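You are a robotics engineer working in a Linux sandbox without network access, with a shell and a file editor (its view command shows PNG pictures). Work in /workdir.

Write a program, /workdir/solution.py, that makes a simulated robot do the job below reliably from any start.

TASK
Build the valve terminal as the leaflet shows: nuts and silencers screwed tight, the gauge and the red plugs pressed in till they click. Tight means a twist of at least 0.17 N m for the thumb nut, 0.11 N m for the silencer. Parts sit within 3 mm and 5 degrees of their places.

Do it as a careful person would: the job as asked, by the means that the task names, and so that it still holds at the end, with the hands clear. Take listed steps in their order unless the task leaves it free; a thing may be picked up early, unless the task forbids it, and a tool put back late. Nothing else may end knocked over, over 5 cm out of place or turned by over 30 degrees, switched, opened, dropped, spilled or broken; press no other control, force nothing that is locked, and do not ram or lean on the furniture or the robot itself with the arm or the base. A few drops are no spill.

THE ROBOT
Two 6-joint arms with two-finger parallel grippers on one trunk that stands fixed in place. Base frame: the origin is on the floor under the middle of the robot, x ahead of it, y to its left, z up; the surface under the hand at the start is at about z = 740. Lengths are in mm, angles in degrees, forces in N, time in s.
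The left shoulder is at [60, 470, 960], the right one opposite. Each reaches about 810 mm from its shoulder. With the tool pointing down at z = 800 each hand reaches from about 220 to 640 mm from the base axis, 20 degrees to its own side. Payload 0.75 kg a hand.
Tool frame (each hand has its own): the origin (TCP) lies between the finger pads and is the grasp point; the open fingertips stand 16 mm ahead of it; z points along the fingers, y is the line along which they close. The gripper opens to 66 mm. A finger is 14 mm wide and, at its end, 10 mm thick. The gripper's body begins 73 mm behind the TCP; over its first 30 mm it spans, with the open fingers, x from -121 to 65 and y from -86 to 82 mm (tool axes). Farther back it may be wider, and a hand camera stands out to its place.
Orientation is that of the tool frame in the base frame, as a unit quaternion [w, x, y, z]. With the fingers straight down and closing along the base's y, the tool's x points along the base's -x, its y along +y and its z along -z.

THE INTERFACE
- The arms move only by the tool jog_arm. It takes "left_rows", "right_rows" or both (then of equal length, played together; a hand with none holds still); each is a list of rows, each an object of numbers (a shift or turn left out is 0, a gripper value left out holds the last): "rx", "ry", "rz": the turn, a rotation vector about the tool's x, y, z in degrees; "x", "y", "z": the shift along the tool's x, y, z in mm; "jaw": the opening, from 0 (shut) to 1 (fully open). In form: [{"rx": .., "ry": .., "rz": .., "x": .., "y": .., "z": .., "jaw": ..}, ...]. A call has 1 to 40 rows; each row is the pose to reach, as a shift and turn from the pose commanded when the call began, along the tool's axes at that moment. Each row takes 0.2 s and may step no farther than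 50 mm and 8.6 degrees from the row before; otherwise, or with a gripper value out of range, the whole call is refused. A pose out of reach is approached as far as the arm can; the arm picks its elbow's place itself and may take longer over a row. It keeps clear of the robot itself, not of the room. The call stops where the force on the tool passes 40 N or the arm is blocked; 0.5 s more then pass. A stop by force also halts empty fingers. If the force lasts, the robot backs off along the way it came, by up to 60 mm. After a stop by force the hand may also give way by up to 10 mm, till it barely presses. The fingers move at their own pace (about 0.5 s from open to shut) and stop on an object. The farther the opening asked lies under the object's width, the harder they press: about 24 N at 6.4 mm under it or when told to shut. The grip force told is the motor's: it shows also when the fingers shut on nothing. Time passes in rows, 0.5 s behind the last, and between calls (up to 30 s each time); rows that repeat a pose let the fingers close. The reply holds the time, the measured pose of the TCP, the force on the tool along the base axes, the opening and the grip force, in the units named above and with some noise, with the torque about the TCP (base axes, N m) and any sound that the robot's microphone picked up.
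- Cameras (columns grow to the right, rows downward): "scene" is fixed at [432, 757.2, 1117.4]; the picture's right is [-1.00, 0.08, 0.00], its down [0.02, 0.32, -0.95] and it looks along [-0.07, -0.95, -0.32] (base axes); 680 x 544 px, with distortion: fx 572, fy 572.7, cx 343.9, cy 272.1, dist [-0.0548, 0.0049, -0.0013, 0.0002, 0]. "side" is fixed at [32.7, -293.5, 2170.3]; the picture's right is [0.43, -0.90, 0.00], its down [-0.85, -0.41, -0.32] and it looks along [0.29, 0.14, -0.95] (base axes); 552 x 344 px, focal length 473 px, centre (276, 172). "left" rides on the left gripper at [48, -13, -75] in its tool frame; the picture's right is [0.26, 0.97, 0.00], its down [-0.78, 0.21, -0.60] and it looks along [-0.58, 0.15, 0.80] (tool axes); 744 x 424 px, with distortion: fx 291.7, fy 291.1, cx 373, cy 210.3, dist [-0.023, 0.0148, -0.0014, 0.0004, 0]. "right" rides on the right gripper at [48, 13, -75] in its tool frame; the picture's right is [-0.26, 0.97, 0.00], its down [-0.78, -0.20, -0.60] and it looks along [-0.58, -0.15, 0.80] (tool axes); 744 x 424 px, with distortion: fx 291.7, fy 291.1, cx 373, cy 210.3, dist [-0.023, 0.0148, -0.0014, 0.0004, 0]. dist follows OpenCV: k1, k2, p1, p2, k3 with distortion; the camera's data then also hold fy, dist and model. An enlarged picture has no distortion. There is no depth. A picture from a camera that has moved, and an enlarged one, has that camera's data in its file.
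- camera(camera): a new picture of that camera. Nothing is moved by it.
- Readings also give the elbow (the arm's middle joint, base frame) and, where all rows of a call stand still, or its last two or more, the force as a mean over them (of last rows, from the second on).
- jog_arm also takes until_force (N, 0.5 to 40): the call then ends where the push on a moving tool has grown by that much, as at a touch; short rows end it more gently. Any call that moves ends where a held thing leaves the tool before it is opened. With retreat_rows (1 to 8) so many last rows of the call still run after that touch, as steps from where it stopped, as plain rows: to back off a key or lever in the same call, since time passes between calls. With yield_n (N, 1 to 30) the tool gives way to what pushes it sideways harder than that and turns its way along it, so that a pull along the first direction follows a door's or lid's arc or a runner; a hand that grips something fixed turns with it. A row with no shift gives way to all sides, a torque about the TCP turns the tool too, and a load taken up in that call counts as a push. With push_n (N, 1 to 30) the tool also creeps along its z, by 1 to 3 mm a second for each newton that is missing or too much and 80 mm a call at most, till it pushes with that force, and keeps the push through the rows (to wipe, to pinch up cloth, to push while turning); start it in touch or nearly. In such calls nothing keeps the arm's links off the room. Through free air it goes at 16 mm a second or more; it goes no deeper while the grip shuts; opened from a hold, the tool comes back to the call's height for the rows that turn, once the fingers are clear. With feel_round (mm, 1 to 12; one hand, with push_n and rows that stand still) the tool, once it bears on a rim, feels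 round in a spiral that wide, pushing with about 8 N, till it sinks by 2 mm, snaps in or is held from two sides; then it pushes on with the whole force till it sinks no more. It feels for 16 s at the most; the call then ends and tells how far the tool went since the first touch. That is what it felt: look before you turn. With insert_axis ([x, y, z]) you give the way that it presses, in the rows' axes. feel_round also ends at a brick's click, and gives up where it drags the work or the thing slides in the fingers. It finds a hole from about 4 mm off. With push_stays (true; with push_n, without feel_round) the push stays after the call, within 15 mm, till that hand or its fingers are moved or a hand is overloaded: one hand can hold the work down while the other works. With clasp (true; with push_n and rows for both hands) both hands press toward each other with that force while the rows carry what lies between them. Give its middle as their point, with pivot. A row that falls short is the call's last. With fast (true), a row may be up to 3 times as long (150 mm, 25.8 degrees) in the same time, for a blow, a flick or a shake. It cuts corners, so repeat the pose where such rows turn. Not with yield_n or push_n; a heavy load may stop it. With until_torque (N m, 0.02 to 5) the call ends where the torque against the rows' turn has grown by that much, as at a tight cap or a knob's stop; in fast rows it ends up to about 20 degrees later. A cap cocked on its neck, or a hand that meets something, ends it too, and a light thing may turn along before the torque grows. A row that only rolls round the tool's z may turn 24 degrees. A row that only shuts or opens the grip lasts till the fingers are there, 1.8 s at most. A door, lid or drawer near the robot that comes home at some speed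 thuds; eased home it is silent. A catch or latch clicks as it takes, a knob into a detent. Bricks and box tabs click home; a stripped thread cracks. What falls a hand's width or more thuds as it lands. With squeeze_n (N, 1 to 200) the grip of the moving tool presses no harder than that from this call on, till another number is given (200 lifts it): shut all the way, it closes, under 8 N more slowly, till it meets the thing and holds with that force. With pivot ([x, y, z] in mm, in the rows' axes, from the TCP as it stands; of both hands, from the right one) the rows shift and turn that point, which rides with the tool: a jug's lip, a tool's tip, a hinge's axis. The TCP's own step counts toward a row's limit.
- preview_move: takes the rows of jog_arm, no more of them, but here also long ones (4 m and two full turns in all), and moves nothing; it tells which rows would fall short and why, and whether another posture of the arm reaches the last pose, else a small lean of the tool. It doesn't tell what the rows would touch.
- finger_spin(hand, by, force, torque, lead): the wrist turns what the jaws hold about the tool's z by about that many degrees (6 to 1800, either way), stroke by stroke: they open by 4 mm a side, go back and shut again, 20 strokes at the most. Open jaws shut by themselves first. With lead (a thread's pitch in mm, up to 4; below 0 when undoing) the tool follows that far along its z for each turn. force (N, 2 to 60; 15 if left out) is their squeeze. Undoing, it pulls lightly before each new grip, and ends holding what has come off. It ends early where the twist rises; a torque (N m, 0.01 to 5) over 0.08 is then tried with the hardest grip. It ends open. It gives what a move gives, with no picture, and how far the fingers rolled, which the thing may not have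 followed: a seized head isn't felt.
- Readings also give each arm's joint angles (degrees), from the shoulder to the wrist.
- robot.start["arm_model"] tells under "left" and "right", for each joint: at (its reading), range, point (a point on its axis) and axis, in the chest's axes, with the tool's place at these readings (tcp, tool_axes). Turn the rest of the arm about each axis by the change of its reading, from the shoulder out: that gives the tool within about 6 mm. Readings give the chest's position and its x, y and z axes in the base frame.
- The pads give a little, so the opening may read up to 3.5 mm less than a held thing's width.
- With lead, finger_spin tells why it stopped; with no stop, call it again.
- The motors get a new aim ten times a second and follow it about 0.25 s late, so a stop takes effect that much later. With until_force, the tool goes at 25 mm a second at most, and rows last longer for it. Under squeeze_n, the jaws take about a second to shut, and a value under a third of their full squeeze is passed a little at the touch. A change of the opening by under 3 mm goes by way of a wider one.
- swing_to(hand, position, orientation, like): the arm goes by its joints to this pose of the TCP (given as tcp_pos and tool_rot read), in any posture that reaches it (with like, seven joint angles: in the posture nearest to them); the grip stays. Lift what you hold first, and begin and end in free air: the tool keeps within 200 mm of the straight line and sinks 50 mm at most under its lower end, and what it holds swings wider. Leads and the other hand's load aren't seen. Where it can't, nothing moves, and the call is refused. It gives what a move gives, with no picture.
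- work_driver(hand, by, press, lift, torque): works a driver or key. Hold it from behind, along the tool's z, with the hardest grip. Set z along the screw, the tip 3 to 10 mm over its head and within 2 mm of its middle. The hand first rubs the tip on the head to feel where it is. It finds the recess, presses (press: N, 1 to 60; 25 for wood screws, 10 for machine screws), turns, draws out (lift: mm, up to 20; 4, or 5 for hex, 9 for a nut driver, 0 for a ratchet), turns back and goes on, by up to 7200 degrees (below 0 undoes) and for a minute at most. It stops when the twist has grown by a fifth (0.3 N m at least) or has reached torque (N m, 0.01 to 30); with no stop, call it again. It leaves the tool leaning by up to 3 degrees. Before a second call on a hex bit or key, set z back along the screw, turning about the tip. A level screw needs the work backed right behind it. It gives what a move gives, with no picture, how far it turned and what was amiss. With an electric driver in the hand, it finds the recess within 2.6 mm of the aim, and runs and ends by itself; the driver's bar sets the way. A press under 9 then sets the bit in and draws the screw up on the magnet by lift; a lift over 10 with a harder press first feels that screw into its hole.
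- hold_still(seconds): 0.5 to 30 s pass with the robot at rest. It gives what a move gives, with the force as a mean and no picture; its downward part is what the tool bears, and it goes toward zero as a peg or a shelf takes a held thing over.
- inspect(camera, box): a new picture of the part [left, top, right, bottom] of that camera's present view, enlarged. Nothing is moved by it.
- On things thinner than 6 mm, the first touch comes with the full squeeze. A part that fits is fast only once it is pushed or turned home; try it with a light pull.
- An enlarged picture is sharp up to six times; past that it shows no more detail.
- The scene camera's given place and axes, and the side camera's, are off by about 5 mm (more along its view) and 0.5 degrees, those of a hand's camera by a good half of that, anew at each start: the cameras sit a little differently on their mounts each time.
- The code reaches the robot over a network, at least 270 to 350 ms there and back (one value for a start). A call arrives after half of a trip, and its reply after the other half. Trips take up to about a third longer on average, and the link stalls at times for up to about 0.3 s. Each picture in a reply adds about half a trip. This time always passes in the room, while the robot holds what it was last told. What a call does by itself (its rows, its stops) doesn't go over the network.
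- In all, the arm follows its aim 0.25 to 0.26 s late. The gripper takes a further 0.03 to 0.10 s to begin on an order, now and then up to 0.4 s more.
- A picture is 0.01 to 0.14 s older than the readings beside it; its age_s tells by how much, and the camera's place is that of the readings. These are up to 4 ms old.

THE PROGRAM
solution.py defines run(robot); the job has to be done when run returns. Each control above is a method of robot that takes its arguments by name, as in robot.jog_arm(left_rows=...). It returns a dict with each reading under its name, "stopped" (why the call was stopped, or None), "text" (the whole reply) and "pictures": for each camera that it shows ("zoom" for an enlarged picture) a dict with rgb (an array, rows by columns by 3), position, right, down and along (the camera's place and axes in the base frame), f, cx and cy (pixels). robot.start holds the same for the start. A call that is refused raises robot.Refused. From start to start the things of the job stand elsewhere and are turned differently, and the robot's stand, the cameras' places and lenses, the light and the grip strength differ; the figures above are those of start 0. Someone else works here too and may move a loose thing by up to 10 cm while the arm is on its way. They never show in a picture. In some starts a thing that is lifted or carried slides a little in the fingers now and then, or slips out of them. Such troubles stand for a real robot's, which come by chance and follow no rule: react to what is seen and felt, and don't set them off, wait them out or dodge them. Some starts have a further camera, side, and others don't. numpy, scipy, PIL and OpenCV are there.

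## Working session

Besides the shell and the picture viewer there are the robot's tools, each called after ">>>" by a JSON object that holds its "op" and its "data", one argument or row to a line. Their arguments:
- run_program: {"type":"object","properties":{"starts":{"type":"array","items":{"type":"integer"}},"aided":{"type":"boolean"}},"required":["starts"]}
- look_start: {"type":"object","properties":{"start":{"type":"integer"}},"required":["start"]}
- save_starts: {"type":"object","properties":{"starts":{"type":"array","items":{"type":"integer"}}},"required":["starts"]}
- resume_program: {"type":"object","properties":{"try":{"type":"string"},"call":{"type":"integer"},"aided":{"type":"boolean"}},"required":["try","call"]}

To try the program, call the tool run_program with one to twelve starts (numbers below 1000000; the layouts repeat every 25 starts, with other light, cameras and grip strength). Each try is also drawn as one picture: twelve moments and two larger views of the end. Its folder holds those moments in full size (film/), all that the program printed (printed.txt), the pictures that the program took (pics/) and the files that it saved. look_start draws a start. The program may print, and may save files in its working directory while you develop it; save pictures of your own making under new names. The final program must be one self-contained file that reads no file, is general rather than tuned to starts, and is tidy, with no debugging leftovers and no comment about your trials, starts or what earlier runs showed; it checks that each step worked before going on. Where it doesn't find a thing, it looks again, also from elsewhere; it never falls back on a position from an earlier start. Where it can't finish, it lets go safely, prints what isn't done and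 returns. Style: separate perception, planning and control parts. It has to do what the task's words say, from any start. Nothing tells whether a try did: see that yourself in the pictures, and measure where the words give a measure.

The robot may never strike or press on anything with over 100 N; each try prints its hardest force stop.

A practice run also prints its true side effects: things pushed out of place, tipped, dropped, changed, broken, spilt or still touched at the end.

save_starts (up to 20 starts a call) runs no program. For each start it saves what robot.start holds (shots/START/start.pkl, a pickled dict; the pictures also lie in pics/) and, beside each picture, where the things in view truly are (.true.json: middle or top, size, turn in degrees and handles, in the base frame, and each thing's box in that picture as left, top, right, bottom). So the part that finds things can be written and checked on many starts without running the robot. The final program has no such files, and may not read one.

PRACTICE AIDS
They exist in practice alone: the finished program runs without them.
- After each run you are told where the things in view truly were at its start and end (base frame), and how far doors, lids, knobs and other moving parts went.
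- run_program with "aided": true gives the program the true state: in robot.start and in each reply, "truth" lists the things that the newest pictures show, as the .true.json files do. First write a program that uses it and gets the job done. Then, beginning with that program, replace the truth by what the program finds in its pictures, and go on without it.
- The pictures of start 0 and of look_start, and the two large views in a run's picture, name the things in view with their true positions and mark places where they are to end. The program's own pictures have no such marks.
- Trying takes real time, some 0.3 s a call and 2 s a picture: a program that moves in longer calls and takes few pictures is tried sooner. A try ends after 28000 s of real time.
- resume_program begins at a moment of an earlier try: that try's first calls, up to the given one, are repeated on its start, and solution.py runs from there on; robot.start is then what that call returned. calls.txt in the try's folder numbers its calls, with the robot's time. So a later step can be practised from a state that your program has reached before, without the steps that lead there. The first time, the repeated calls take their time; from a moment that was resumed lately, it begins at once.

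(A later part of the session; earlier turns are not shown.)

View /workdir/runs/037_start399/film.png

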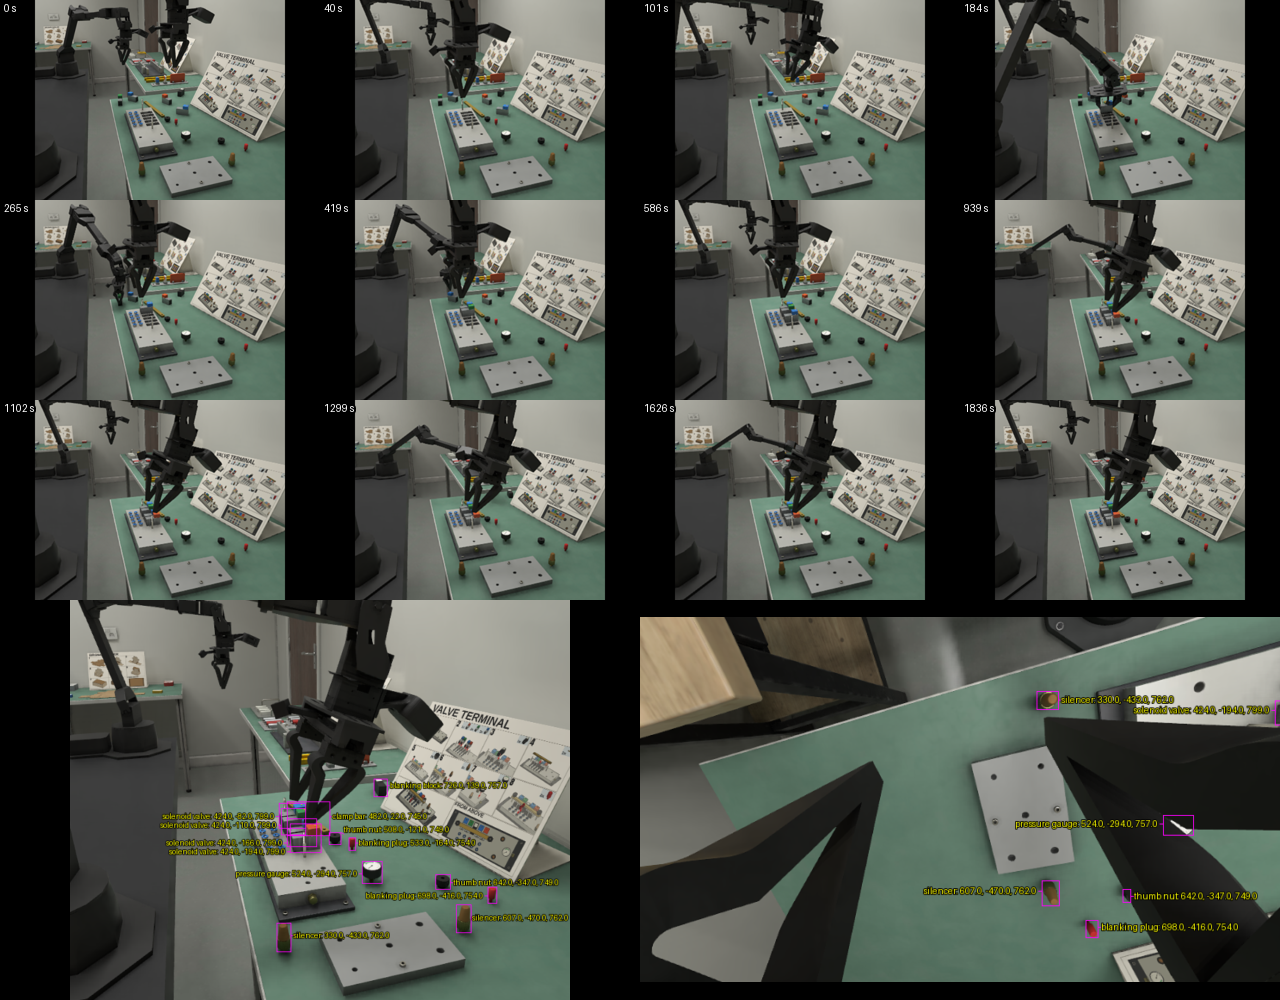

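View /workdir/runs/037_start404/film.png

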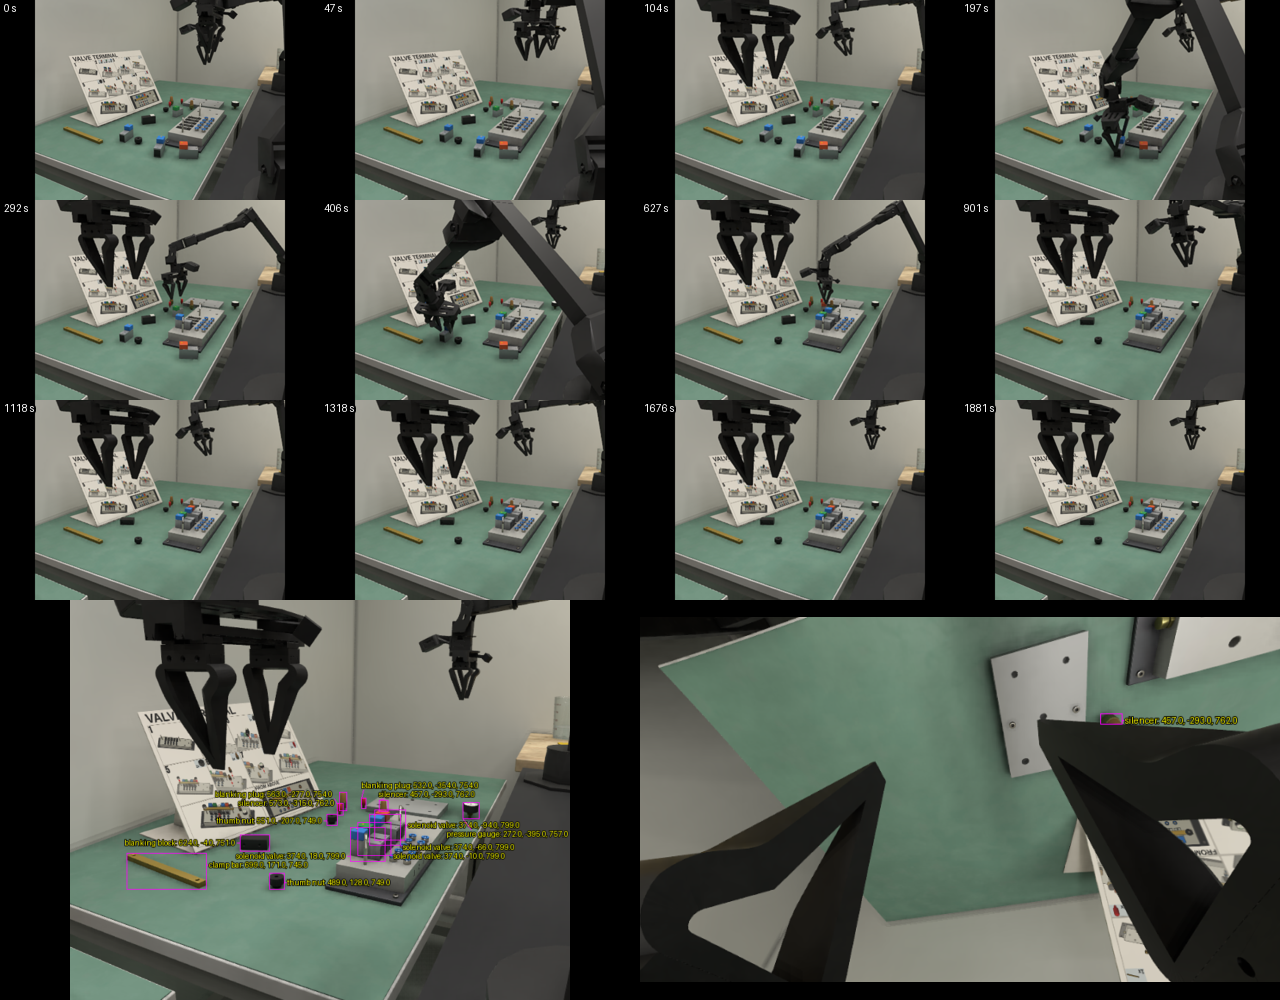

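```bash
cd /workdir && cat src/50_plan.py
```

```text
# ======================================================================================
# Planning: clear ways for the hands
# ======================================================================================

FINGER_POINTS = skin(FINGER_ENDS + finger_solids(0), 8)
HOUSING_POINTS = np.concatenate([lattice(box, 22) for box in HOUSING] + [lattice(WRIST, 46)])


def finger_points(opening):
    return FINGER_POINTS + np.outer(np.sign(FINGER_POINTS[:, 1]), Y) * opening / 2


class Terrain:
    """Maps of how high things stand, seen from above, with their outlines widened by three margins."""

    TIGHT, NEAR, WIDE = 1.0, 6.0, 13.0
    NARROW_MISS = 5.0
    CORNER, SIZE = np.array([100, -900]), np.array([950, 1500])

    def __init__(self, bodies):
        pieces = [apply(body.frame, np.r_[solid.bottom, solid.top])
                  for body in bodies + [Body(DECK, np.eye(4))] for solid in body.shape.solids if not solid.painted]
        self._pieces = sorted(pieces, key=lambda corners: corners[:, 2].max())
        self._maps = {}

    def _map(self, margin):
        if margin not in self._maps:
            heights = self._maps[margin] = np.full(self.SIZE[::-1], TABLE_TOP, np.float32)
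            for corners in self._pieces:
                outline = cv2.convexHull(np.round(corners[:, :2] - self.CORNER).astype(np.int32))
                cv2.fillConvexPoly(heights, outline, corners[:, 2].max())
                cv2.polylines(heights, [outline], True, corners[:, 2].max(), int(2 * margin))
        return self._maps[margin]

    def height(self, points, margin):
        x, y = (np.clip(points[..., axis] + (0.5 - self.CORNER[axis]), 0, self.SIZE[axis] - 1).astype(int)
                for axis in (0, 1))
        return self._map(margin)[y, x]

    def gap(self, points, margin):
        """How high above the terrain the lowest point of each set stays."""
        return np.min(points[..., 2] - self.height(points, margin), axis=-1)

    def lift(self, points):
        """How far each set of points must rise to pass over all that is known, and over any part that has been moved."""
        return 24 - np.minimum(self.gap(points, self.WIDE), points[..., 2].min(-1) - TABLE_TOP - 36)

    def crowding(self, tools, opening, give=0.0):
        """A cost for each pose of a hand that comes down from above; infinite where it would touch something."""
        housing = apply(tools, HOUSING_POINTS)
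        costs = np.where(self.gap(housing, self.NEAR) > 3 - give,
                         self.NARROW_MISS * (self.gap(housing, self.WIDE) < 6 - give), np.inf)
        chosen = np.isfinite(costs)
        fingers = apply(tools[chosen], finger_points(opening))
        costs[chosen] += np.where(self.gap(fingers, self.TIGHT) > -give,
                                  np.clip((2.5 - self.gap(fingers, self.NEAR)) / 6, 0, 1), np.inf)
        return costs

    def brushing(self, tools, opening):
        """A cost for each pose in which the fingers come near enough to things to topple them by a slight error."""
        fingers = apply(tools, finger_points(opening)[::3])
        return (self.gap(fingers, self.WIDE) < -3) + 3.0 * (self.gap(fingers, self.NEAR) < -3)

    def free_rolls(self, tool, opening, most):
        """The first and last of the longest run of rolls, up to `most` either way, in which the hand touches nothing."""
        rolls = span(most, 3)
        is_free = self.crowding(tool @ yawed(rolls), opening) < self.NARROW_MISS
        runs = [run[free] for run, free in zip(*(np.split(values, np.nonzero(~is_free)[0]) for values in (rolls, is_free)))]
        longest = max(runs, key=len)
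        return (longest[0], longest[-1]) if len(longest) else (0.0, 0.0)


def route(terrain, linkage, start, goal, points):
    """Poses of the tool from one set of joint angles to another, lifted so that `points` of it stay clear."""
    count = int(np.abs((goal - start) * [2, 2, 2, 1, 1, 0.7]).max() / 5) + 2
    tools = np.array([linkage.forward(joints) for joints in np.linspace(start, goal, count)])
    floor = uniform_filter1d(maximum_filter1d(tools[:, 2, 3] + terrain.lift(apply(tools, points)), 9), 7)
    return raised(tools, np.maximum(floor - tools[:, 2, 3], 0))


def within_reach(calibration, hand, tool, pivot, leans, elbow):
    """The pose, leaned about the pivot toward the shoulder by the first of these angles that bends the elbow so far."""
    sideways = unit(np.cross(pivot - calibration.linkages[hand].shoulder, Z))
    tools = pose(pivot) @ turned(sideways, leans) @ moved(tool, -pivot)
    return next((tool for tool in tools if calibration.joints_for(hand, tool)[2] > elbow), tools[-1])


def view_pose(calibration, hand, target, distance, yaw, tilt):
    """A pose of the hand in which its camera sees the target above the fingers."""
    tool = hand_pose((0, 0, 0), yaw if hand == "right" else -yaw, tilt)
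    tool = moved(tool, target - apply(tool @ calibration.mount(hand), distance * unit(np.array([0, -0.4, 1]))))
    return within_reach(calibration, hand, tool, target, np.arange(0, 45, 5), 35)


# ======================================================================================
# Planning: grasps, and where to set a part down when no one grasp brings it to its seat
# ======================================================================================

@dataclass
class Grasp:
    """The tool's pose in a part's frame, and the part's width between the fingers."""
    tool: np.ndarray
    width: float

    @property
    def is_upright(self):
        return self.tool[2, 2] < -np.cos(np.radians(5))


@dataclass
class Pick:
    """How to take a part: the hand, its pose and its opening on the way down, and how the part will sit in it."""
    hand: str
    tool: np.ndarray
    opening: float
    grasp: Grasp
    cost: float
    is_askew: bool

    def is_like(self, other):
        return other is not None and self.hand == other.hand and angle_between(self.tool[:3, 0], other.tool[:3, 0]) < 35


@functools.cache
def grasps_of(kind):
    """All grasps that keep the part off the housing: the tool's poses, the widths, and a cost that favours a deep hold."""
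    tools, widths, costs = [], [], []
    for pinch in kind.pinches:
        closing = pose(rotation=turn_between(Y, pinch.axis))
        across = kind.is_round and pinch.axis[2] == 0
        flips = yawed(np.arange(0, 360, 15)) @ closing if across else closing @ yawed([0, 180])
        extra = np.hypot(*pinch.point[:2]) / 10 + 2 * (kind.is_round and not across)
        for overlap, cost in ((10.0, 0.0), (5.5, 0.2), (3.6, 0.45), (1.7, 0.9), (0.2, 1.6)):
            leans = turned(Y, np.arange(0, 360, 7.5)) @ pose((0, 0, overlap - FINGERTIP))
            more = (pose(pinch.point) @ flips[:, None] @ leans).reshape(-1, 4, 4)
            tools.append(more)
            widths += [pinch.width] * len(more)
            costs += [cost + extra] * len(more)
    tools, outline = np.concatenate(tools), skin(kind.shape.solids, 12)
    in_tool = apply(np.linalg.inv(tools), outline)
    is_clear = ~np.any([np.all((in_tool > box.bottom[0] - 8) & (in_tool < box.top[2] + 8), axis=2).any(1)
                        for box in HOUSING], axis=0)
    return tools[is_clear], np.array(widths)[is_clear], np.array(costs)[is_clear]


def strain(joints, tools):
    """A cost for each posture: a stretched arm and a slanting hand are less exact."""
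    _, shoulder, elbow, forearm, pitch, roll = np.abs(np.moveaxis(joints, -1, 0))
    slant = np.degrees(np.arccos(np.clip(-tools[..., 2, 2], -1, 1)))
    cost = (np.maximum(75 - elbow, 0) / 30) ** 2 + (slant / 45) ** 2 + (forearm / 90) ** 2 + (roll / 330) ** 2
    cost += np.maximum(shoulder - 64, 0) ** 2 / 10
    possible = (shoulder < 69.2) & (elbow > 26) & (elbow < 155) & (forearm < 90) & (abs(pitch - 66) < 50) & (roll < 160)
    return np.where(possible, cost, np.inf)


class Plan:
    """The cheapest chain of picks and placings that brings a loose part to its step's seat.

    `places` are the poses in which the part may be let go, the seats first, and `to_go` is what it costs from there.
    Without a step, any free place will do that lies away from the body `away_from`.
    `sunk` is how far below the mat the part seems to lie, by the error of the hand that has looked at it."""

    MOST_STOPS = 5
    MOST_SLANT = 58.0
    STOP_COST = 2.5
    SEAT_WEIGHT = 3.0
    SLANTED_SCREW_COST = 0.9
    FAILURE_COST = 2.0
    PICK_ROOM, SEAT_ROOM = 16.0, 8.0

    def __init__(self, world, part, step, away_from=None):
        self.part, self.step, self.kind, self.away_from = part, step, part.kind, away_from
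        self.calibration, self.station, self.failed_picks = world.calibration, world.station, world.failed_picks
        self.terrain = Terrain(world.bodies(without=part))
        self.others = Terrain([other.body for other in world.loose if other is not part])
        self.grasps, self.widths, self.grasp_costs = grasps_of(self.kind)
        self.sunk = 0.0
        self._link_places()

    def correct(self, frame):
        """Takes note of the pose in which the part is seen; one that has tipped further needs other kinds of stop."""
        has_tipped = frame[2, 2] < self.part.frame[2, 2] - 0.1
        self.sunk = max(0.0, TABLE_TOP - self.kind.shape.lowest(frame))
        self.part.frame = raised(frame, self.sunk)
        if has_tipped:
            self._link_places()

    def _link_places(self):
        seats, step = np.zeros((0, 4, 4)), self.step
        if step is not None:
            seats = self.station @ step.seat @ yawed(np.arange(0, 360, self.kind.alike or 15))
        self.seats = len(seats)
        self.places = np.concatenate([seats, self._stops(self.station)])
        self.to_go = np.where((np.arange(len(self.places)) < self.seats) | (step is None), 0.0, np.inf)
        costs = self._place_costs(self.grasps, self.widths) + self.grasp_costs / 2
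        for _ in range(self.MOST_STOPS + 1):
            self.onward = np.min(costs + self.to_go[:, None], axis=1)
            self.to_go = np.minimum(self.to_go, self.STOP_COST + np.min(costs + self.onward[:, None], axis=(0, 2)))

    def _stops(self, station):
        """Free poses on the mat, at spots that are handy for the left hand, for the right one and for both.

        A part that has to be stood up also gets spots with room for a slanting hand."""
        spots = apply(station, grid(np.arange(MAT_X[0] + 45, 300, 15), np.arange(-520, MAT_Y[1] - 60, 15),
                                    [-MANIFOLD_HEIGHT]))
        room = np.concatenate([circle(radius, 0) for radius in np.arange(5, min(self.kind.shape.radius, 25) + 18, 10)])
        spots = spots[self.terrain.gap(spots[:, None] + room, Terrain.WIDE) > -2]
        if self.away_from is not None:
            outline = apply(self.away_from.frame, skin(self.away_from.shape.solids, 25))
            spots = spots[np.linalg.norm((spots[:, None] - outline)[..., :2], axis=2).min(1) > 90]
        left, right = (np.linalg.norm((spots - linkage.shoulder)[:, :2], axis=1)
                       for linkage in self.calibration.linkages.values())
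        detour = np.linalg.norm(spots - station[:3, 3], axis=1) / 4
        rankings = [np.abs(left - 430) + detour, np.abs(right - 430) + detour, np.maximum(left, right)]
        if not self.part.is_upright:
            around = np.concatenate([circle(radius, 0) for radius in (40, 70, 100, 130)])
            clutter = np.mean(self.terrain.height(spots[:, None] + around, Terrain.WIDE) > TABLE_TOP + 8, axis=1)
            rankings += [np.abs(reach - 480) + 1000 * clutter for reach in (left, right)]
        rests = [rest for rest in self.kind.rests() if rest[2, 2] > self.part.frame[2, 2] - 0.45]
        frames = (yawed(np.arange(0, 360, 30))[:, None] @ rests).reshape(-1, 4, 4)
        outline, stops = skin(self.kind.shape.solids, 12), []
        for awkwardness in rankings:
            taken = []
            for spot in spots[np.argsort(awkwardness)]:
                if all(np.linalg.norm(spot - other) > 55 for other in taken):
                    points = apply(moved(frames, spot), outline)
                    on_mat = apply(inverse(station), points)[..., 0].min(1) > MAT_X[0] - 0.25 * self.kind.shape.radius
                    free = on_mat & (self.terrain.height(points, Terrain.WIDE).max(1) < spot[2] + 2)
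                    stops += list(moved(frames[free], spot))
                    taken += [spot] * int(free.any())
                    if len(taken) == 2:
                        break
        return np.reshape(stops, (-1, 4, 4))

    def _costs(self, frames, grasps, openings, slant, skew, give=0.0, approach=0.0):
        """Costs by hand, frame and grasp of the hand coming there from `approach` above.

        It may slant by so much, and the line along which it closes may be off level by `skew`."""
        costs = np.full((len(HANDS), len(frames), len(grasps)), np.inf)
        upright = frames[:, 2, :3] @ grasps[:, :3, 2].T < -np.cos(np.radians(slant))
        skews = np.degrees(np.abs(frames[:, 2, :3] @ grasps[:, :3, 1].T))
        for opening in np.unique(openings):
            pairs = np.argwhere(upright & (skews < skew) & (openings == opening))
            for frame, grasp in map(np.transpose, np.array_split(pairs, len(pairs) // 500 + 1)):
                tools = frames[frame] @ grasps[grasp]
                costs[:, frame, grasp] = (self._tool_costs(tools, min(opening, FULL_OPENING), give, approach)
                                          + (skews[frame, grasp] / 15) ** 2)
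        return costs

    def _tool_costs(self, tools, opening, give, approach):
        """Costs by hand and pose of the arm's strain and of the things that stand in the hand's way."""
        costs = np.max([[strain(self.calibration.joints_for(hand, raised(tools, height)), tools) for hand in HANDS]
                        for height in {0.0, approach}], axis=0)
        reached = np.isfinite(costs).any(0)
        costs[:, reached] += (self.terrain.crowding(tools[reached], opening, give)
                              + self.others.brushing(tools[reached], opening))
        return costs

    def _place_costs(self, grasps, widths, give=0.0):
        step, skew = self.step, 7.5 + 6 * give
        stops = self._costs(self.places[self.seats:], grasps, widths + self.PICK_ROOM, self.MOST_SLANT, skew, give)
        if step is None:
            return stops
        seats = self._costs(self.places[:self.seats], grasps, widths + self.SEAT_ROOM, step.slant + 2 * give, skew,
                            give, step.entry + 25)
        if step.thread:
            seats += self.SLANTED_SCREW_COST * np.array([not Grasp(tool, 0).is_upright for tool in grasps])
        return np.concatenate([seats * self.SEAT_WEIGHT, stops], axis=1)

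    def _poses_when_held(self):
        """Where the part may be once the fingers have shut, each with the least opening and a cost.

        A round part on its head is the same at any turn. A part that can't well be taken as it lies is taken off
        centre or askew: the closing fingers shift and turn it, and rake in one that stands out of reach."""
        frame, is_upright = self.part.frame, self.part.is_upright
        for yaw in range(0, 360, 15) if self.kind.is_round and frame[2, 2] < -0.9 else (0,):
            yield frame @ yawed(yaw), 0.0, 0.0
        if self.kind.is_round and abs(frame[2, 2]) > 0.9:
            return
        for size, way in itertools.product(() if is_upright else (3.5, 6.5), circle(1, 0, corners=16)):
            yield moved(frame, size * way), 0.0, 2.0 + size / 2
        middle, outline, narrow = self.part.middle, skin(self.kind.shape.solids, 12), self.kind.pinches[0]
        sizes, rakes = ((0, 10, 20, 30, 40), (0, 1, -1)) if is_upright else (range(5, 55, 5), (0,))
        for size, side, rake in itertools.product(sizes, (1, -1), rakes):
            sine, cosine = np.sin(np.radians(size)), np.cos(np.radians(size))
            needed = (narrow.width + (36 if is_upright else 14) * sine) / cosine + 10
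            shift = rake * (FULL_OPENING - needed) / 2 * about(Z, side * size) @ frame[:3, :3] @ narrow.axis
            sweep = pose(middle + np.linspace(0 * Z, shift, 12)) @ yawed(np.linspace(0, side * size, 12)) @ moved(frame, -middle)
            margin = Terrain.NEAR if is_upright else Terrain.TIGHT
            if needed < FULL_OPENING and self.terrain.gap(apply(sweep[3:], outline), margin).min() > -3:
                cost = 1.5 + size / 10 + abs(rake) / 2 if is_upright else 4 + (size / 10) ** 2
                yield sweep[-1], FULL_OPENING if is_upright else needed + 4, cost

    def pick(self, hands_now):
        """The best way to take the part, or None. `hands_now` gives the pose in which each hand is."""
        best = None
        for frame, opening, cost in self._poses_when_held():
            if best is not None and best.cost < cost + 3:
                continue
            openings = np.clip(self.widths + self.PICK_ROOM, opening, FULL_OPENING)
            costs = self._costs(frame[None], self.grasps, openings, self.MOST_SLANT, 20)[:, 0]
            costs += cost + self.onward + self.grasp_costs / 2
            if opening:
                costs[:, self.widths != self.widths[0]] = np.inf
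            tools = raised(frame, -self.sunk) @ self.grasps
            shift = apply(frame, self.kind.shape.middle) - self.part.middle
            costs += np.sum(np.cross(tools[:, :3, 1], shift) ** 2, axis=1) / 6
            costs += np.radians([turns_from(hands_now[hand], tools) for hand in HANDS]) / 8
            for failed in self.failed_picks:
                is_near = np.linalg.norm(tools[:, :3, 3] - failed[:3, 3], axis=1) < 25
                costs += self.FAILURE_COST * (is_near & (turns_from(failed, tools) < 20))
            index, grasp = np.unravel_index(costs.argmin(), costs.shape)
            if costs[index, grasp] < (np.inf if best is None else best.cost):
                best = Pick(HANDS[index], tools[grasp], openings[grasp], Grasp(self.grasps[grasp], self.widths[grasp]),
                            costs[index, grasp], is_askew=bool(opening))
        return best

    def place(self, hand, grasp):
        """Where to bring the part as it is held now, and whether that is its seat; None when nowhere will do."""
        costs = self._place_costs(grasp.tool[None], np.array([grasp.width]), give=1.5)[HANDS.index(hand), :, 0]
        index = np.argmin(costs + np.minimum(self.to_go, 100))
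        return (self.places[index], index < self.seats) if np.isfinite(costs[index]) else (None, False)

    def anywhere(self, hand, grasp):
        """A pose low over a free spot for a part that is held in a way in which it can't be stood up."""
        tools = hand_pose(self.places[self.seats:, :3, 3])
        points = np.r_[apply(inverse(grasp.tool), skin(self.kind.shape.solids, 12)), finger_points(grasp.width)]
        rise = -self.terrain.gap(apply(tools, points), Terrain.NEAR)
        tools = raised(tools, rise)
        costs = np.minimum(strain(self.calibration.joints_for(hand, tools), tools), 100) + rise
        return tools[costs.argmin()] @ inverse(grasp.tool)


@dataclass
class Strokes:
    """How a hand screws a part: its pose when the part is home and the wrist unrolled, and its free range of roll."""
    tool: np.ndarray
    opening: float
    first: float
    last: float

    ROOM, MOST_ROLL = 14.0, 162.0

    @classmethod
    def plan(cls, world, hand, step):
        calibration = world.calibration
        tips = apply(world.station @ step.seat, (0, 0, step.thread.hold))
        tool = within_reach(calibration, hand, hand_pose(tips + FINGERTIP * Z), tips + 4 * Z, np.arange(6), 47)
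        tool = tool @ yawed(-calibration.joints_for(hand, tool)[5] * calibration.linkages[hand].sense[5])
        opening, terrain = step.kind.pinches[0].width + cls.ROOM, Terrain(world.bodies(without=step))
        runs = [terrain.free_rolls(raised(tool, -spare), opening + 2.5 * spare, cls.MOST_ROLL) for spare in (2, 1, 0, -2)]
        return cls(tool, opening, *next((run for run in runs if run[1] - run[0] > 60), (-45.0, 45.0)))
```

```bash
cd /workdir && cat src/80_job.py; cat src/44_world.py
```

```text
# ======================================================================================
# The job
# ======================================================================================

class NoGrasp(Trouble):
    """No hand can get at a part."""


class Job:
    """`doubtful` are the seats to look at after a trouble, and `is_stale` tells that loose parts may have moved."""

    STATION_VIEWS = ((340, 20, 0), (240, 70, 10), (230, -30, -10), (230, 45, 30), (200, 110, 0),
                     (300, -10, 15), (280, 90, -10), (260, 0, -15), (320, 45, 10))
    TABLE_VIEWS = {"left": ((350, 150, 0, -20), (400, 150, 0, -10), (450, 300, -30, -20)),
                   "right": ((250, 0, 0, -10), (400, -225, 60, -10), (400, -300, 0, -20), (400, -375, 60, -20),
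                             (500, -375, 60, -20), (350, -525, 0, -20))}
    VIEW_CHANGES = ((0, 0, 0, 0), (-30, 40, -45, 12), (30, -40, 40, 8))
    SECOND_LOOKS = {VALVE_STEPS[-1]: VALVE_STEPS[:-1], PLUG_STEPS[-1]: [GAUGE_STEP, PLUG_STEPS[0]]}
    ATTEMPTS = 12

    def __init__(self, robot):
        self.world = World(Calibration(robot.start))
        self.hands = {name: Hand(robot, name, self.world) for name in HANDS}
        self.doubtful = []
        self.is_stale = True

    def _use(self, name):
        """That hand, once the other is out of its way."""
        for hand in self.hands.values():
            if hand.name != name:
                hand.park()
        return self.hands[name]

    def _use_nearer(self, point):
        return self._use(min(HANDS, key=lambda name: np.linalg.norm(self.hands[name].arm.linkage.shoulder - point)))

    def _use_for(self, step):
        return self._use_nearer((self.world.station @ step.seat)[:3, 3])

    def _calibrate(self):
        """Finds the station, and from several views of it learns where each hand truly is."""
        calibration = self.world.calibration
        for hand in self.hands.values():
            hand.arm.swing(hand.arm.joints_for(Hand.PARKING[hand.name]))
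        for name in HANDS[::-1]:
            hand = self._use(name)
            for view in self.STATION_VIEWS:
                target = apply(self.world.station, (-30 if calibration.sightings else -60, 0, 0))
                hand.move_to(view_pose(calibration, name, target, *view), FULL_OPENING)
                hand.eye.shoot()
                hand.eye.station()
                if calibration.knows(name) >= 5:
                    break
            if calibration.knows(name) < 3:
                raise Trouble(f"the {name} camera does not find the manifold")
        note("calibration", calibration.values.reshape(5, 6))

    def _survey(self, kind):
        """Looks the table over, and again from elsewhere while no part of that kind is found."""
        for change in self.VIEW_CHANGES:
            views = []
            for name, places in self.TABLE_VIEWS.items():
                hand = self._use(name)
                for x, y, yaw, tilt in np.add(places, change):
                    hand.move_to(hand_pose((x, y, 1010), yaw, tilt), FULL_OPENING)
                    views.append(hand.eye.shoot().view(self.world.fixtures()))
            self.world.take_stock(views)
            note("stock", [(part.kind.name, *part.middle.round().tolist()) for part in self.world.loose])
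            if self.world.loose_of(kind):
                self.is_stale = False
                return
        raise Trouble(f"no {kind.name} is to be seen")

    def _best_pick(self, plan):
        return plan.pick({name: hand.arm.tool for name, hand in self.hands.items()})

    def _settle_on_pick(self, plan):
        """Looks at the plan's part till it is clear how that lies; returns the best way to take it, or None."""
        part, pick, is_studied = plan.part, self._best_pick(plan), False
        for _ in range(4):
            if not is_studied and (pick is None or part.may_have_tumbled):
                plan.correct(self._use_nearer(part.middle).study(part))
                pick, is_studied = self._best_pick(plan), True
            if pick is None:
                break
            frame, is_convincing = self._use(pick.hand).look_at(part, pick)
            part.may_have_tumbled = not (is_convincing or is_studied)
            if frame is not None and not part.may_have_tumbled:
                note("seen", part.kind.name, pose_twist(inverse(part.frame) @ frame))
                plan.correct(frame)
            before, pick = pick, self._best_pick(plan)
            if before.is_like(pick) and not part.may_have_tumbled:
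                break
        return pick

    def _take(self, plan):
        """Picks the plan's part up; returns the hand that holds it."""
        part, pick = plan.part, self._settle_on_pick(plan)
        if pick is None:
            raise NoGrasp(f"the {part.kind.name} can't be grasped where it lies")
        note("pick", pick.hand, pick.cost, pose_twist(pick.grasp.tool), pick.grasp.width, pick.opening, pick.tool[:3, 3], pick.tool[:3, 2])
        hand = self._use(pick.hand)
        hand.pick_up(part, pick)
        return hand

    def _bring(self, plan):
        """Moves the plan's part to where the plan ends, by way of stops if need be."""
        for _ in range(Plan.MOST_STOPS + 2):
            hand = self._take(plan)
            frame, is_seat = plan.place(hand.name, hand.grasp)
            if frame is None:
                raise Trouble(f"there is no place for the {plan.kind.name} as it is held")
            if is_seat:
                self.doubtful = [plan.step] + ([] if BAR_STEP in self.world.seated else list(self.world.seated))
                hand.install(plan.step, inverse(plan.station) @ frame)
                return self._check(plan.step, hand)
            hand.set_down(frame)
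            if plan.step is None:
                return
        raise Trouble(f"the {plan.kind.name} does not come to its seat")

    def _fill(self, step):
        """Brings the handiest part into the step's seat; a neighbour that bars all grasps is first put aside."""
        world = self.world
        if not world.astray(step) and (self.is_stale or not world.loose_of(step.kind)):
            self._survey(step.kind)
        plans = [Plan(world, part, step) for part in world.astray(step) or world.loose_of(step.kind)]
        plan = min(plans, key=lambda plan: getattr(self._best_pick(plan), "cost", np.inf))
        try:
            self._bring(plan)
        except NoGrasp:
            neighbours = world.neighbours(plan.part)
            if not neighbours:
                raise
            obstacles = (other for other in neighbours if self._best_pick(Plan(world.lacking(other), plan.part, step)))
            self._bring(Plan(world, next(obstacles, neighbours[0]), None, away_from=plan.part.body))
            self._bring(Plan(world, plan.part, step))
        note("DONE", step)

    def _check(self, step, hand=None):
        """Makes sure by a look that the step's part sits right."""
        (hand or self._use_for(step)).check_seat(step)
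        if step not in self.world.seated:
            self.doubtful = [other for other in self.doubtful if other is not step]
            raise Trouble(f"{step} does not sit right")
        self.doubtful = []

    def _turn(self, step, work):
        """Does one piece of screwing on the step's part, lets go and looks at it; returns what the work does."""
        hand, self.doubtful = self._use_for(step), [step]
        result = work(Screwing(hand, step))
        hand.let_go(Strokes.ROOM)
        self._check(step, hand)
        return result

    def _tighten(self, step):
        world = self.world
        if step in world.turned_home:
            return
        is_tight = self._turn(step, Screwing.tighten)
        if world.seated[step] > 0:
            if step is NUT_STEPS[-1]:
                world.turned_home.discard(NUT_STEPS[0])
                world.fast.discard(NUT_STEPS[0])
                self._turn(NUT_STEPS[0], Screwing.loosen)
            raise Trouble(f"{step} has not come down to its seat")
        world.turned_home.add(step)
        if is_tight:
            world.fast.add(step)
        note("TIGHT", step, is_tight)

    def _clamp(self):
        """Tightens the nuts only when both are nearly home, since one alone would lever the bar up."""
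        first, second = NUT_STEPS
        if first not in self.world.turned_home:
            for _ in range(3):
                if self.world.seated[first] > Screwing.WAITING_HEIGHT + 0.5:
                    self._turn(first, Screwing.run_near)
            self._turn(second, Screwing.run_home_and_ease)
        self._tighten(first)
        self._tighten(second)

    def _complete(self, step):
        """Does what is left to do of the step."""
        if step not in self.world.seated:
            self._fill(step)
        if step is NUT_STEPS[-1]:
            self._clamp()
        elif step in SILENCER_STEPS:
            self._tighten(step)

    def _review(self):
        """After a trouble: empties the hands, and finds out what is in the seats that they have been at."""
        self.is_stale = True
        for hand in self.hands.values():
            hand.get_free()
        while self.doubtful:
            self._use_for(self.doubtful[0]).check_seat(self.doubtful[0])
            del self.doubtful[0]

    def _advance_to(self, step):
        """Completes all steps up to this one, and looks again at those earlier ones that it may have upset."""
        for due in STEPS[:STEPS.index(step) + 1]:
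            self._complete(due)
        for earlier in self.SECOND_LOOKS.get(step, ()):
            self._check(earlier)

    def _insist(self, what, work):
        """Does a piece of work, starting afresh after whatever goes wrong."""
        for attempt in range(self.ATTEMPTS):
            try:
                if attempt:
                    self._review()
                return work()
            except Exception as trouble:
                print(f"Trouble with {what}: {trouble}.")
                note("TROUBLE", what, trouble, "" if isinstance(trouble, Trouble) else traceback.format_exc())
        raise Trouble(f"{self.ATTEMPTS} attempts at {what} have failed")

    def build(self):
        self._insist("finding the manifold", self._calibrate)
        for step in STEPS:
            self._insist(step, functools.partial(self._advance_to, step))

    def finish(self):
        """Leaves the hands empty and clear, and tells what isn't done."""
        for hand in sorted(self.hands.values(), key=lambda hand: hand.part is None):
            for _ in range(3):
                try:
                    hand.get_free()
                    hand.park()
                    break
                except Exception as trouble:
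                    print(f"Trouble while clearing up: {trouble}.")
        for step in STEPS:
            if not self.world.is_done(step):
                print(f"Not done: {step}" + (" is in place but was not found fast." if step in self.world.seated else "."))
        if all(map(self.world.is_done, STEPS)):
            print("The valve terminal is built.")


def run(robot):
    job = Job(robot)
    try:
        job.build()
    except Trouble as trouble:
        print(f"Stopped: {trouble}.")
    job.finish()


# ======================================================================================
# Perception: what is known of the table
# ======================================================================================

@dataclass(eq=False)
class Part:
    """A loose part. One that `may_have_tumbled` has to be studied from several sides before it is taken."""
    kind: Kind
    frame: np.ndarray
    may_have_tumbled: bool = False

    @property
    def middle(self):
        return apply(self.frame, self.kind.shape.middle)

    @property
    def body(self):
        return Body(self.kind.shape, self.frame)

    @property
    def outline(self):
        return apply(self.frame, skin(self.kind.shape.solids, 12))

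    @property
    def is_upright(self):
        return self.frame[2, 2] > 0.9


class World:
    """The station, the leaflet and the loose parts.

    `seated` tells for each step whose part is in place how far above its seat it stands. `turned_home` holds the
    steps whose parts have been screwed down, and `fast` those whose parts have clicked in or been found tight.
    `failed_picks` are the poses in which a hand has not got hold of a part, and `mirages` are parts that a close look
    has not found where they seemed to be."""

    def __init__(self, calibration):
        self.calibration = calibration
        self.leaflet = None
        self.loose = []
        self.seated = {}
        self.turned_home = set()
        self.fast = set()
        self.failed_picks = []
        self.mirages = []

    @property
    def station(self):
        return self.calibration.station

    def fixtures(self, without=None):
        return ([Body(shape, self.station) for shape in (MANIFOLD, BENCH) if shape is not without]
                + [Body(step.kind.shape, self.station @ raised(step.seat, height))
                   for step, height in self.seated.items() if step is not without])

    def bodies(self, without=None):
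        """All that is known, save one shape, seated step or loose part."""
        return (self.fixtures(without) + ([] if self.leaflet is None else [Body(LEAFLET, self.leaflet)])
                + [part.body for part in self.loose if part is not without])

    def wanted(self, kind):
        """How many parts of this kind should still lie about."""
        return sum(step.kind is kind and step not in self.seated for step in STEPS)

    def loose_of(self, kind):
        return [part for part in self.loose if part.kind is kind]

    def astray(self, step):
        """The loose parts of the step's kind that lie on its seat, though not as they should."""
        seat = apply(self.station @ step.seat, step.kind.shape.middle)
        return [part for part in self.loose_of(step.kind) if np.linalg.norm((part.middle - seat)[:2]) < 13]

    def expect_seated(self, step):
        """Takes the step's part to be in place till a look tells otherwise."""
        self.loose = [part for part in self.loose if part not in self.astray(step)]
        self.seated.setdefault(step, step.start_height)

    def see_height(self, step, height):
        """A picture is less exact than a count of turns, so it overrules only one that is clearly wrong."""
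        if step.thread and abs(height - self.seated[step]) > 2.5:
            self.seated[step] = float(np.clip(height - 0.5, 0, step.start_height))

    def unseat(self, step, offset):
        """The step's part is not in place: it lies at that pose in the seat's frame, or (None) somewhere else."""
        del self.seated[step]
        self.turned_home.discard(step)
        self.fast.discard(step)
        if offset is not None:
            self.loose.append(Part(step.kind, self.station @ step.seat @ offset, may_have_tumbled=True))

    def is_done(self, step):
        return step in self.seated and (step.fixing == "set" or step in self.fast)

    def neighbours(self, part):
        """The loose parts that lie near enough to this one to be in a hand's way, the nearest first."""
        gaps = {other: np.linalg.norm(other.outline[:, None] - part.outline, axis=2).min()
                for other in self.loose if other is not part}
        return sorted((other for other in gaps if gaps[other] < 100), key=gaps.get)

    def lacking(self, part):
        """The world as it would be without that loose part."""
        world = copy.copy(self)
        world.loose = [other for other in self.loose if other is not part]
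        return world

    def levels_under(self, eye, ray):
        """The heights of the level faces on which a thing may rest that is seen along the ray."""
        levels = []
        for solid in MANIFOLD.solids[:2] + BENCH.solids[1::-1]:
            level = apply(self.station, solid.top[0])[2]
            point = apply(inverse(self.station), eye + ray * (level + 12 - eye[2]) / ray[2])[:2]
            inside = min(np.min(point - solid.top[0, :2]), np.min(solid.top[2, :2] - point))
            levels += [level] * bool(inside > -3)
            if inside > 15:
                break
        return levels

    def take_stock(self, views):
        """Finds the leaflet, keeps the loose parts that still show where they were and finds the others anew."""
        has_looked_before = bool(self.loose or self.seated)
        found = find_leaflet(views, self.station)
        self.leaflet = self.leaflet if found is None else found
        if self.leaflet is not None:
            for view in views:
                view.add(Body(LEAFLET, self.leaflet), colours_known=False)
        self.loose = [part for part in self.loose if still_shows(views, part.kind.shape, part.frame)]
        for view, part in itertools.product(views, self.loose):
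            view.add(part.body)
        for kind in KINDS:
            mirages = [part.middle for part in self.mirages if part.kind is kind]
            frames = find_parts(views, kind, self.wanted(kind) - len(self.loose_of(kind)), self.levels_under, mirages)
            self.loose += [Part(kind, frame, may_have_tumbled=has_looked_before) for frame in frames]
```

```bash
cd /workdir && nproc; for d in $(ls -d runs/0{2[0-9],3[0-9]}_* ); do a=$(ls -tr $d/pics 2>/dev/null | head -1); echo "$d $(stat -c %y $d/solution.py | cut -c12-19) $(stat -c %y $d/pics/$a | cut -c12-19) $(stat -c %y $d/film.png 2>/dev/null | cut -c12-19) $(wc -l < $d/calls.txt)"; done | awk '{split($1,p,"_"); k=p[1]; n[k]++; if(!(k in s)||$3<s[k])s[k]=$3; if($4>e[k])e[k]=$4; c[k]+=$5} END{for(k in n) print k,n[k],s[k],e[k],c[k]}' | sort; ls exp tmp/*.py | head -80
```

```text
2
runs/020 1 00:00:00 311 0
runs/021 1 00:00:00 336 0
runs/022 3 00:00:00 960 0
runs/023 1 00:00:00 487 0
runs/024 1 00:00:00 564 0
runs/025 12 00:00:00 00:00:00 13787
runs/026 1 00:00:00 00:00:00 102
runs/027 12 00:00:00 00:00:00 13578
runs/028 12 00:00:00 00:00:00 13071
runs/029 12 00:00:00 00:00:00 4882
runs/030 12 00:00:00 00:00:00 8532
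runs/031 12 00:00:00 00:00:00 17201
runs/032 10 00:00:00 00:00:00 1653
runs/033 12 00:00:00 00:00:00 14816
runs/034 10 00:00:00 00:00:00 13640
runs/035 6 00:00:00 00:00:00 11498
runs/036 6 00:00:00 00:00:00 6019
runs/037 10 00:00:00 00:00:00 11972
tmp/a1.py
tmp/a2.py
tmp/a3.py
tmp/a4.py
tmp/a5.py
tmp/a6.py
tmp/a7.py
tmp/a7b.py
tmp/a7c.py
tmp/a8.py
tmp/a9.py
tmp/b1.py
tmp/b2.py
tmp/b3.py
tmp/b4.py
tmp/beam.py
tmp/c1.py
tmp/c2.py
tmp/cnt.py
tmp/col.py
tmp/cov.py
tmp/creep.py
tmp/creep2.py
tmp/det.py
tmp/dev_mem.py
tmp/dial.py
tmp/e1.py
tmp/e2.py
tmp/e3.py
tmp/e4.py
tmp/e5.py
tmp/early.py
tmp/ed.py
tmp/ed1.py
tmp/ed2.py
tmp/ed3.py
tmp/ed4.py
tmp/ends.py
tmp/est.py
tmp/final.py
tmp/final_test.py
tmp/fr.py
tmp/g1.py
tmp/g2.py
tmp/g3.py
tmp/g4.py
tmp/g5.py
tmp/g6.py
tmp/g7.py
tmp/g8.py
tmp/g9.py
tmp/h1.py
tmp/h2.py
tmp/h3.py
tmp/h4.py
tmp/h5.py
tmp/h6.py
tmp/h7.py
tmp/h8.py
tmp/jt.py
tmp/k.py
tmp/k1.py
tmp/k2.py
tmp/l10.py
tmp/lag.py
tmp/lag2.py
tmp/lay.py
tmp/lint.py
tmp/lk.py
tmp/logs.py
tmp/mock.py
tmp/ng.py
tmp/ng2.py
tmp/ng3.py
tmp/p13.py
tmp/pics.py
tmp/plan.py
tmp/plan2.py
tmp/plan3.py
tmp/plan4.py
stat: cannot statx 'runs/020_start0/pics/': No such file or directory
stat: cannot statx 'runs/021_start0/pics/': No such file or directory
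stat: cannot statx 'runs/022_start3/pics/': No such file or directory
stat: cannot statx 'runs/022_start5/pics/': No such file or directory
stat: cannot statx 'runs/022_start7/pics/': No such file or directory
stat: cannot statx 'runs/023_start7/pics/': No such file or directory
stat: cannot statx 'runs/024_start7/pics/': No such file or directory
```

```bash
cd /workdir && cat tmp/ng3.py; cat tmp/mock.py | head -40; grep -n -A14 "^LEAFLET" src/20_parts.py; grep -n -A32 "def find_leaflet" src/*.py | cut -d- -f3-; ls -lt --time-style=full-iso tmp/*.png tmp/*.py src final_v*.py 2>/dev/null| head -20; cat mkfinal py
```

```text
import sys
argv=sys.argv; __name__='x'
src=open('tmp/ng.py').read().split("if argv[0]")[0]
exec(src)
kind=KINDS[int(argv[1])]; out=pickle.load(open('tmp/ng_%s_old.pkl'%argv[1],'rb'))
now={h:hand_pose((400,0,900)) for h in HANDS}
plans={}; n=0; ch=0; tot=0
for i,(k,f,c) in enumerate(out):
    if c is not None and i%10: continue
    key=(k,round(f[2,2],1))
    if key not in plans:
        t=time.time(); W,step=setting(k,kind); p=Part(kind,f); W.loose=[p]; plans[key]=Plan(W,p,step); print('plan %.1fs'%(time.time()-t))
    P=plans[key]; P.part=Part(kind,f); t=time.time(); pk=P.pick(now)
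    if c is None or abs(pk.cost-c)>0.05:
        print(k,'rel',(apply(f,kind.shape.middle)-P.station[:3,3]).round(),'tilt %.0f'%angle_between(f[:3,2],Z),'head %.0f'%heading(f[:,2]),c and round(c,1),pk and (round(pk.cost,1),pk.is_askew,round(pk.opening),desc(W,pk.hand,pk.tool)),'%.1fs'%(time.time()-t),flush=True)
    n+=pk is None
print('left',n)
import sys,glob
argv=sys.argv; __name__='x'
exec(open('tmp/plan.py').read().replace("src/[1-5]*.py","src/[1-8]*.py"))
K,PF=int(argv[1]),float(argv[2]); rng=np.random.default_rng(K)
TW=world(K); ST0=TW.station
class Mock:
    Refused=ValueError
    def __init__(s):
        s.start=S; s.L=TW.calibration.linkages; s.t=0
        s.q={h:np.delete(S[h+'_joint angles'],2) for h in HANDS}; s.aim={h:s.q[h].copy() for h in HANDS}
        s.w={h:66. for h in HANDS}; s.held={h:None for h in HANDS}; s.shut={h:False for h in HANDS}; s.fixed={}; s.tq=0; s.heard=None
    def tool(s,h): return s.L[h].forward(s.q[h])
    def seat_of(s,p):
        for st in STEPS:
            if st.kind is p.kind and np.hypot(*(inverse(ST0@st.seat)@p.frame)[:2,3])<2.5: return st
    def go(s,h,aim):
        s.aim[h]=aim; a=Arm.__new__(Arm); a.linkage=s.L[h]
        q=np.clip(s.q[h],aim+a._lag(1,aim),aim+a._lag(-1,aim))+rng.normal(0,.02,6); old=s.q[h]; s.q[h]=q; s.tq=0.06
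        if s.held[h]:
            p,g=s.held[h]; fr=s.tool(h)@g; st=s.seat_of(p)
            if p in s.fixed:
                s.fixed[p]-=(q[5]-old[5])*s.L[h].sense[5]/360
                if s.fixed[p]<0: s.fixed[p]=0; s.tq=0.33
                p.frame=raised(ST0@st.seat,s.fixed[p]); return
            floor=(ST0@st.seat)[2,3]+st.start_height if st else 740; low=apply(fr,p.kind.shape.corners)[:,2].min()
            if low<floor:
                s.q[h]=s.L[h].backward(raised(s.tool(h),floor-low),q); fr=s.tool(h)@g
                if st and st.thread: s.fixed[p]=st.thread.length
            p.frame=fr
    def reply(s,stopped=None):
        r={'stopped':stopped,'time':s.t,'text':'','heard':s.heard}; s.heard=None
        for h in HANDS:
            T=s.tool(h); r.update({h+'_tcp_pos':T[:3,3],h+'_tool_rot':quaternion(T[:3,:3]),h+'_joint angles':np.insert(s.q[h],2,0),h+'_gripper_width':s.w[h],h+'_finger_force':24*s.shut[h],h+'_wrist_torque':[0,0,s.tq]})
        return r
    def swing_to(s,hand,position,orientation,like):
        aim=np.delete(like,2); s.t+=1.2+np.abs(aim-s.aim[hand]).max()/60; s.go(hand,aim); return s.reply()
    def drop(s,h):
        p=s.held[h][0]; s.held[h]=None; st=s.seat_of(p)
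        if p in s.fixed: return
        if st and p.frame[2,3]<(ST0@st.seat)[2,3]+st.entry: 
57:LEAFLET = leaflet_shape()
58-
59-
60-@dataclass
61-class Pinch:
62-    """Where the pads may meet a part: the line along which they close, a point on it and the width there."""
63-    axis: np.ndarray
64-    point: tuple
65-    width: float
66-
67-
68-@dataclass(eq=False)
69-class Kind:
70-    """A sort of part. Its shape's first solid has the colour that gives it away.
71-
src/35_detect.py:239:def find_leaflet(views, station):
    """The leaflet's pose; it stands somewhere behind the manifold and faces the robot."""
    behind = station @ pose((370, -60, -MANIFOLD_HEIGHT))
    match = best_match(views, LEAFLET, [behind @ yawed(yaw) for yaw in span(36, 9)],
                       grid(span(140, 20), span(300, 30), [0]), 25)
    for scale in (1.0, 0.5, 0.2):
        match = refined(views, LEAFLET, match, scale * span(6, 2), 24 * scale, 12)
    note('leaflet', match.frame[:3, 3], heading(match.frame[:, 0]), match.quality)
    return match.frame if match.quality > 0.15 else None
-rw-r--r-- 1 agent agent  135943 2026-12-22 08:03:19.559782159 +0000 final_v2.py
-rw-r--r-- 1 agent agent     797 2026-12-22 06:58:58.580486537 +0000 tmp/ed4.py
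-rw-r--r-- 1 agent agent     852 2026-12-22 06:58:06.620484747 +0000 tmp/creep2.py
-rw-r--r-- 1 agent agent    1592 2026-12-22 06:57:44.616483988 +0000 tmp/creep.py
-rw-r--r-- 1 agent agent     927 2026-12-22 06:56:45.000481934 +0000 tmp/tight.py
-rw-r--r-- 1 agent agent 2347130 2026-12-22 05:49:52.792343656 +0000 tmp/ends034.png
-rw-r--r-- 1 agent agent     549 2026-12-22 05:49:51.788343621 +0000 tmp/ends.py
-rw-r--r-- 1 agent agent  135717 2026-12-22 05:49:51.780343621 +0000 final_v1.py
-rw-r--r-- 1 agent agent  143140 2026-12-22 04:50:18.308565022 +0000 tmp/dev_mem.py
-rw-r--r-- 1 agent agent     524 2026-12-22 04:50:18.128220457 +0000 tmp/ed3.py
-rw-r--r-- 1 agent agent    2569 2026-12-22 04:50:01.296219877 +0000 tmp/lint.py
-rw-r--r-- 1 agent agent  135706 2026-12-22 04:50:01.284102388 +0000 tmp/final.py
-rw-r--r-- 1 agent agent     684 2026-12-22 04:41:00.392201235 +0000 tmp/planmem.py
-rw-r--r-- 1 agent agent    1892 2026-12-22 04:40:53.336200992 +0000 tmp/ed2.py
-rw-r--r-- 1 agent agent    1859 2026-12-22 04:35:58.072190816 +0000 tmp/ed1.py
-rw-r--r-- 1 agent agent    1076 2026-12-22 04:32:00.892182641 +0000 tmp/replaytm.py
-rw-r--r-- 1 agent agent    1175 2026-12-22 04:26:55.884172130 +0000 tmp/replaymem.py
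-rw-r--r-- 1 agent agent     770 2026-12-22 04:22:21.868162686 +0000 tmp/replay.py
-rw-r--r-- 1 agent agent  135215 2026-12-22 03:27:12.720589747 +0000 tmp/final_test.py
-rw-r--r-- 1 agent agent    2370 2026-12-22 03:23:01.652039985 +0000 tmp/plan_old.py
#!/usr/bin/env python3
# builds the final solution.py from src, without the development notes
import glob, re, ast, sys
text = ''.join(open(f).read() for f in sorted(glob.glob('/workdir/src/[1-8]*.py')))
out = []
for line in text.split('\n'):
    if re.match(r'\s*note(_fit|_truth)?\(', line):
        if re.search(r'descend\(|\.steer\(|\.swing\(', line): sys.exit('note with effect: ' + line)
        continue
    out.append(line)
text = '\n'.join(out)
text = open('/workdir/src/00_head.txt').read() + text
ast.parse(text)
assert not re.search(r'\bnote(_fit|_truth)?\(|traceback', text)
open(sys.argv[1] if len(sys.argv) > 1 else '/workdir/solution.py', 'w').write(text)
print(len(text.split('\n')), 'lines; longest', max(map(len, text.split('\n'))))
#!/bin/bash
cd /workdir; PYTHONPATH=$PYTHONPATH:/workdir exec python3 "$@"
```

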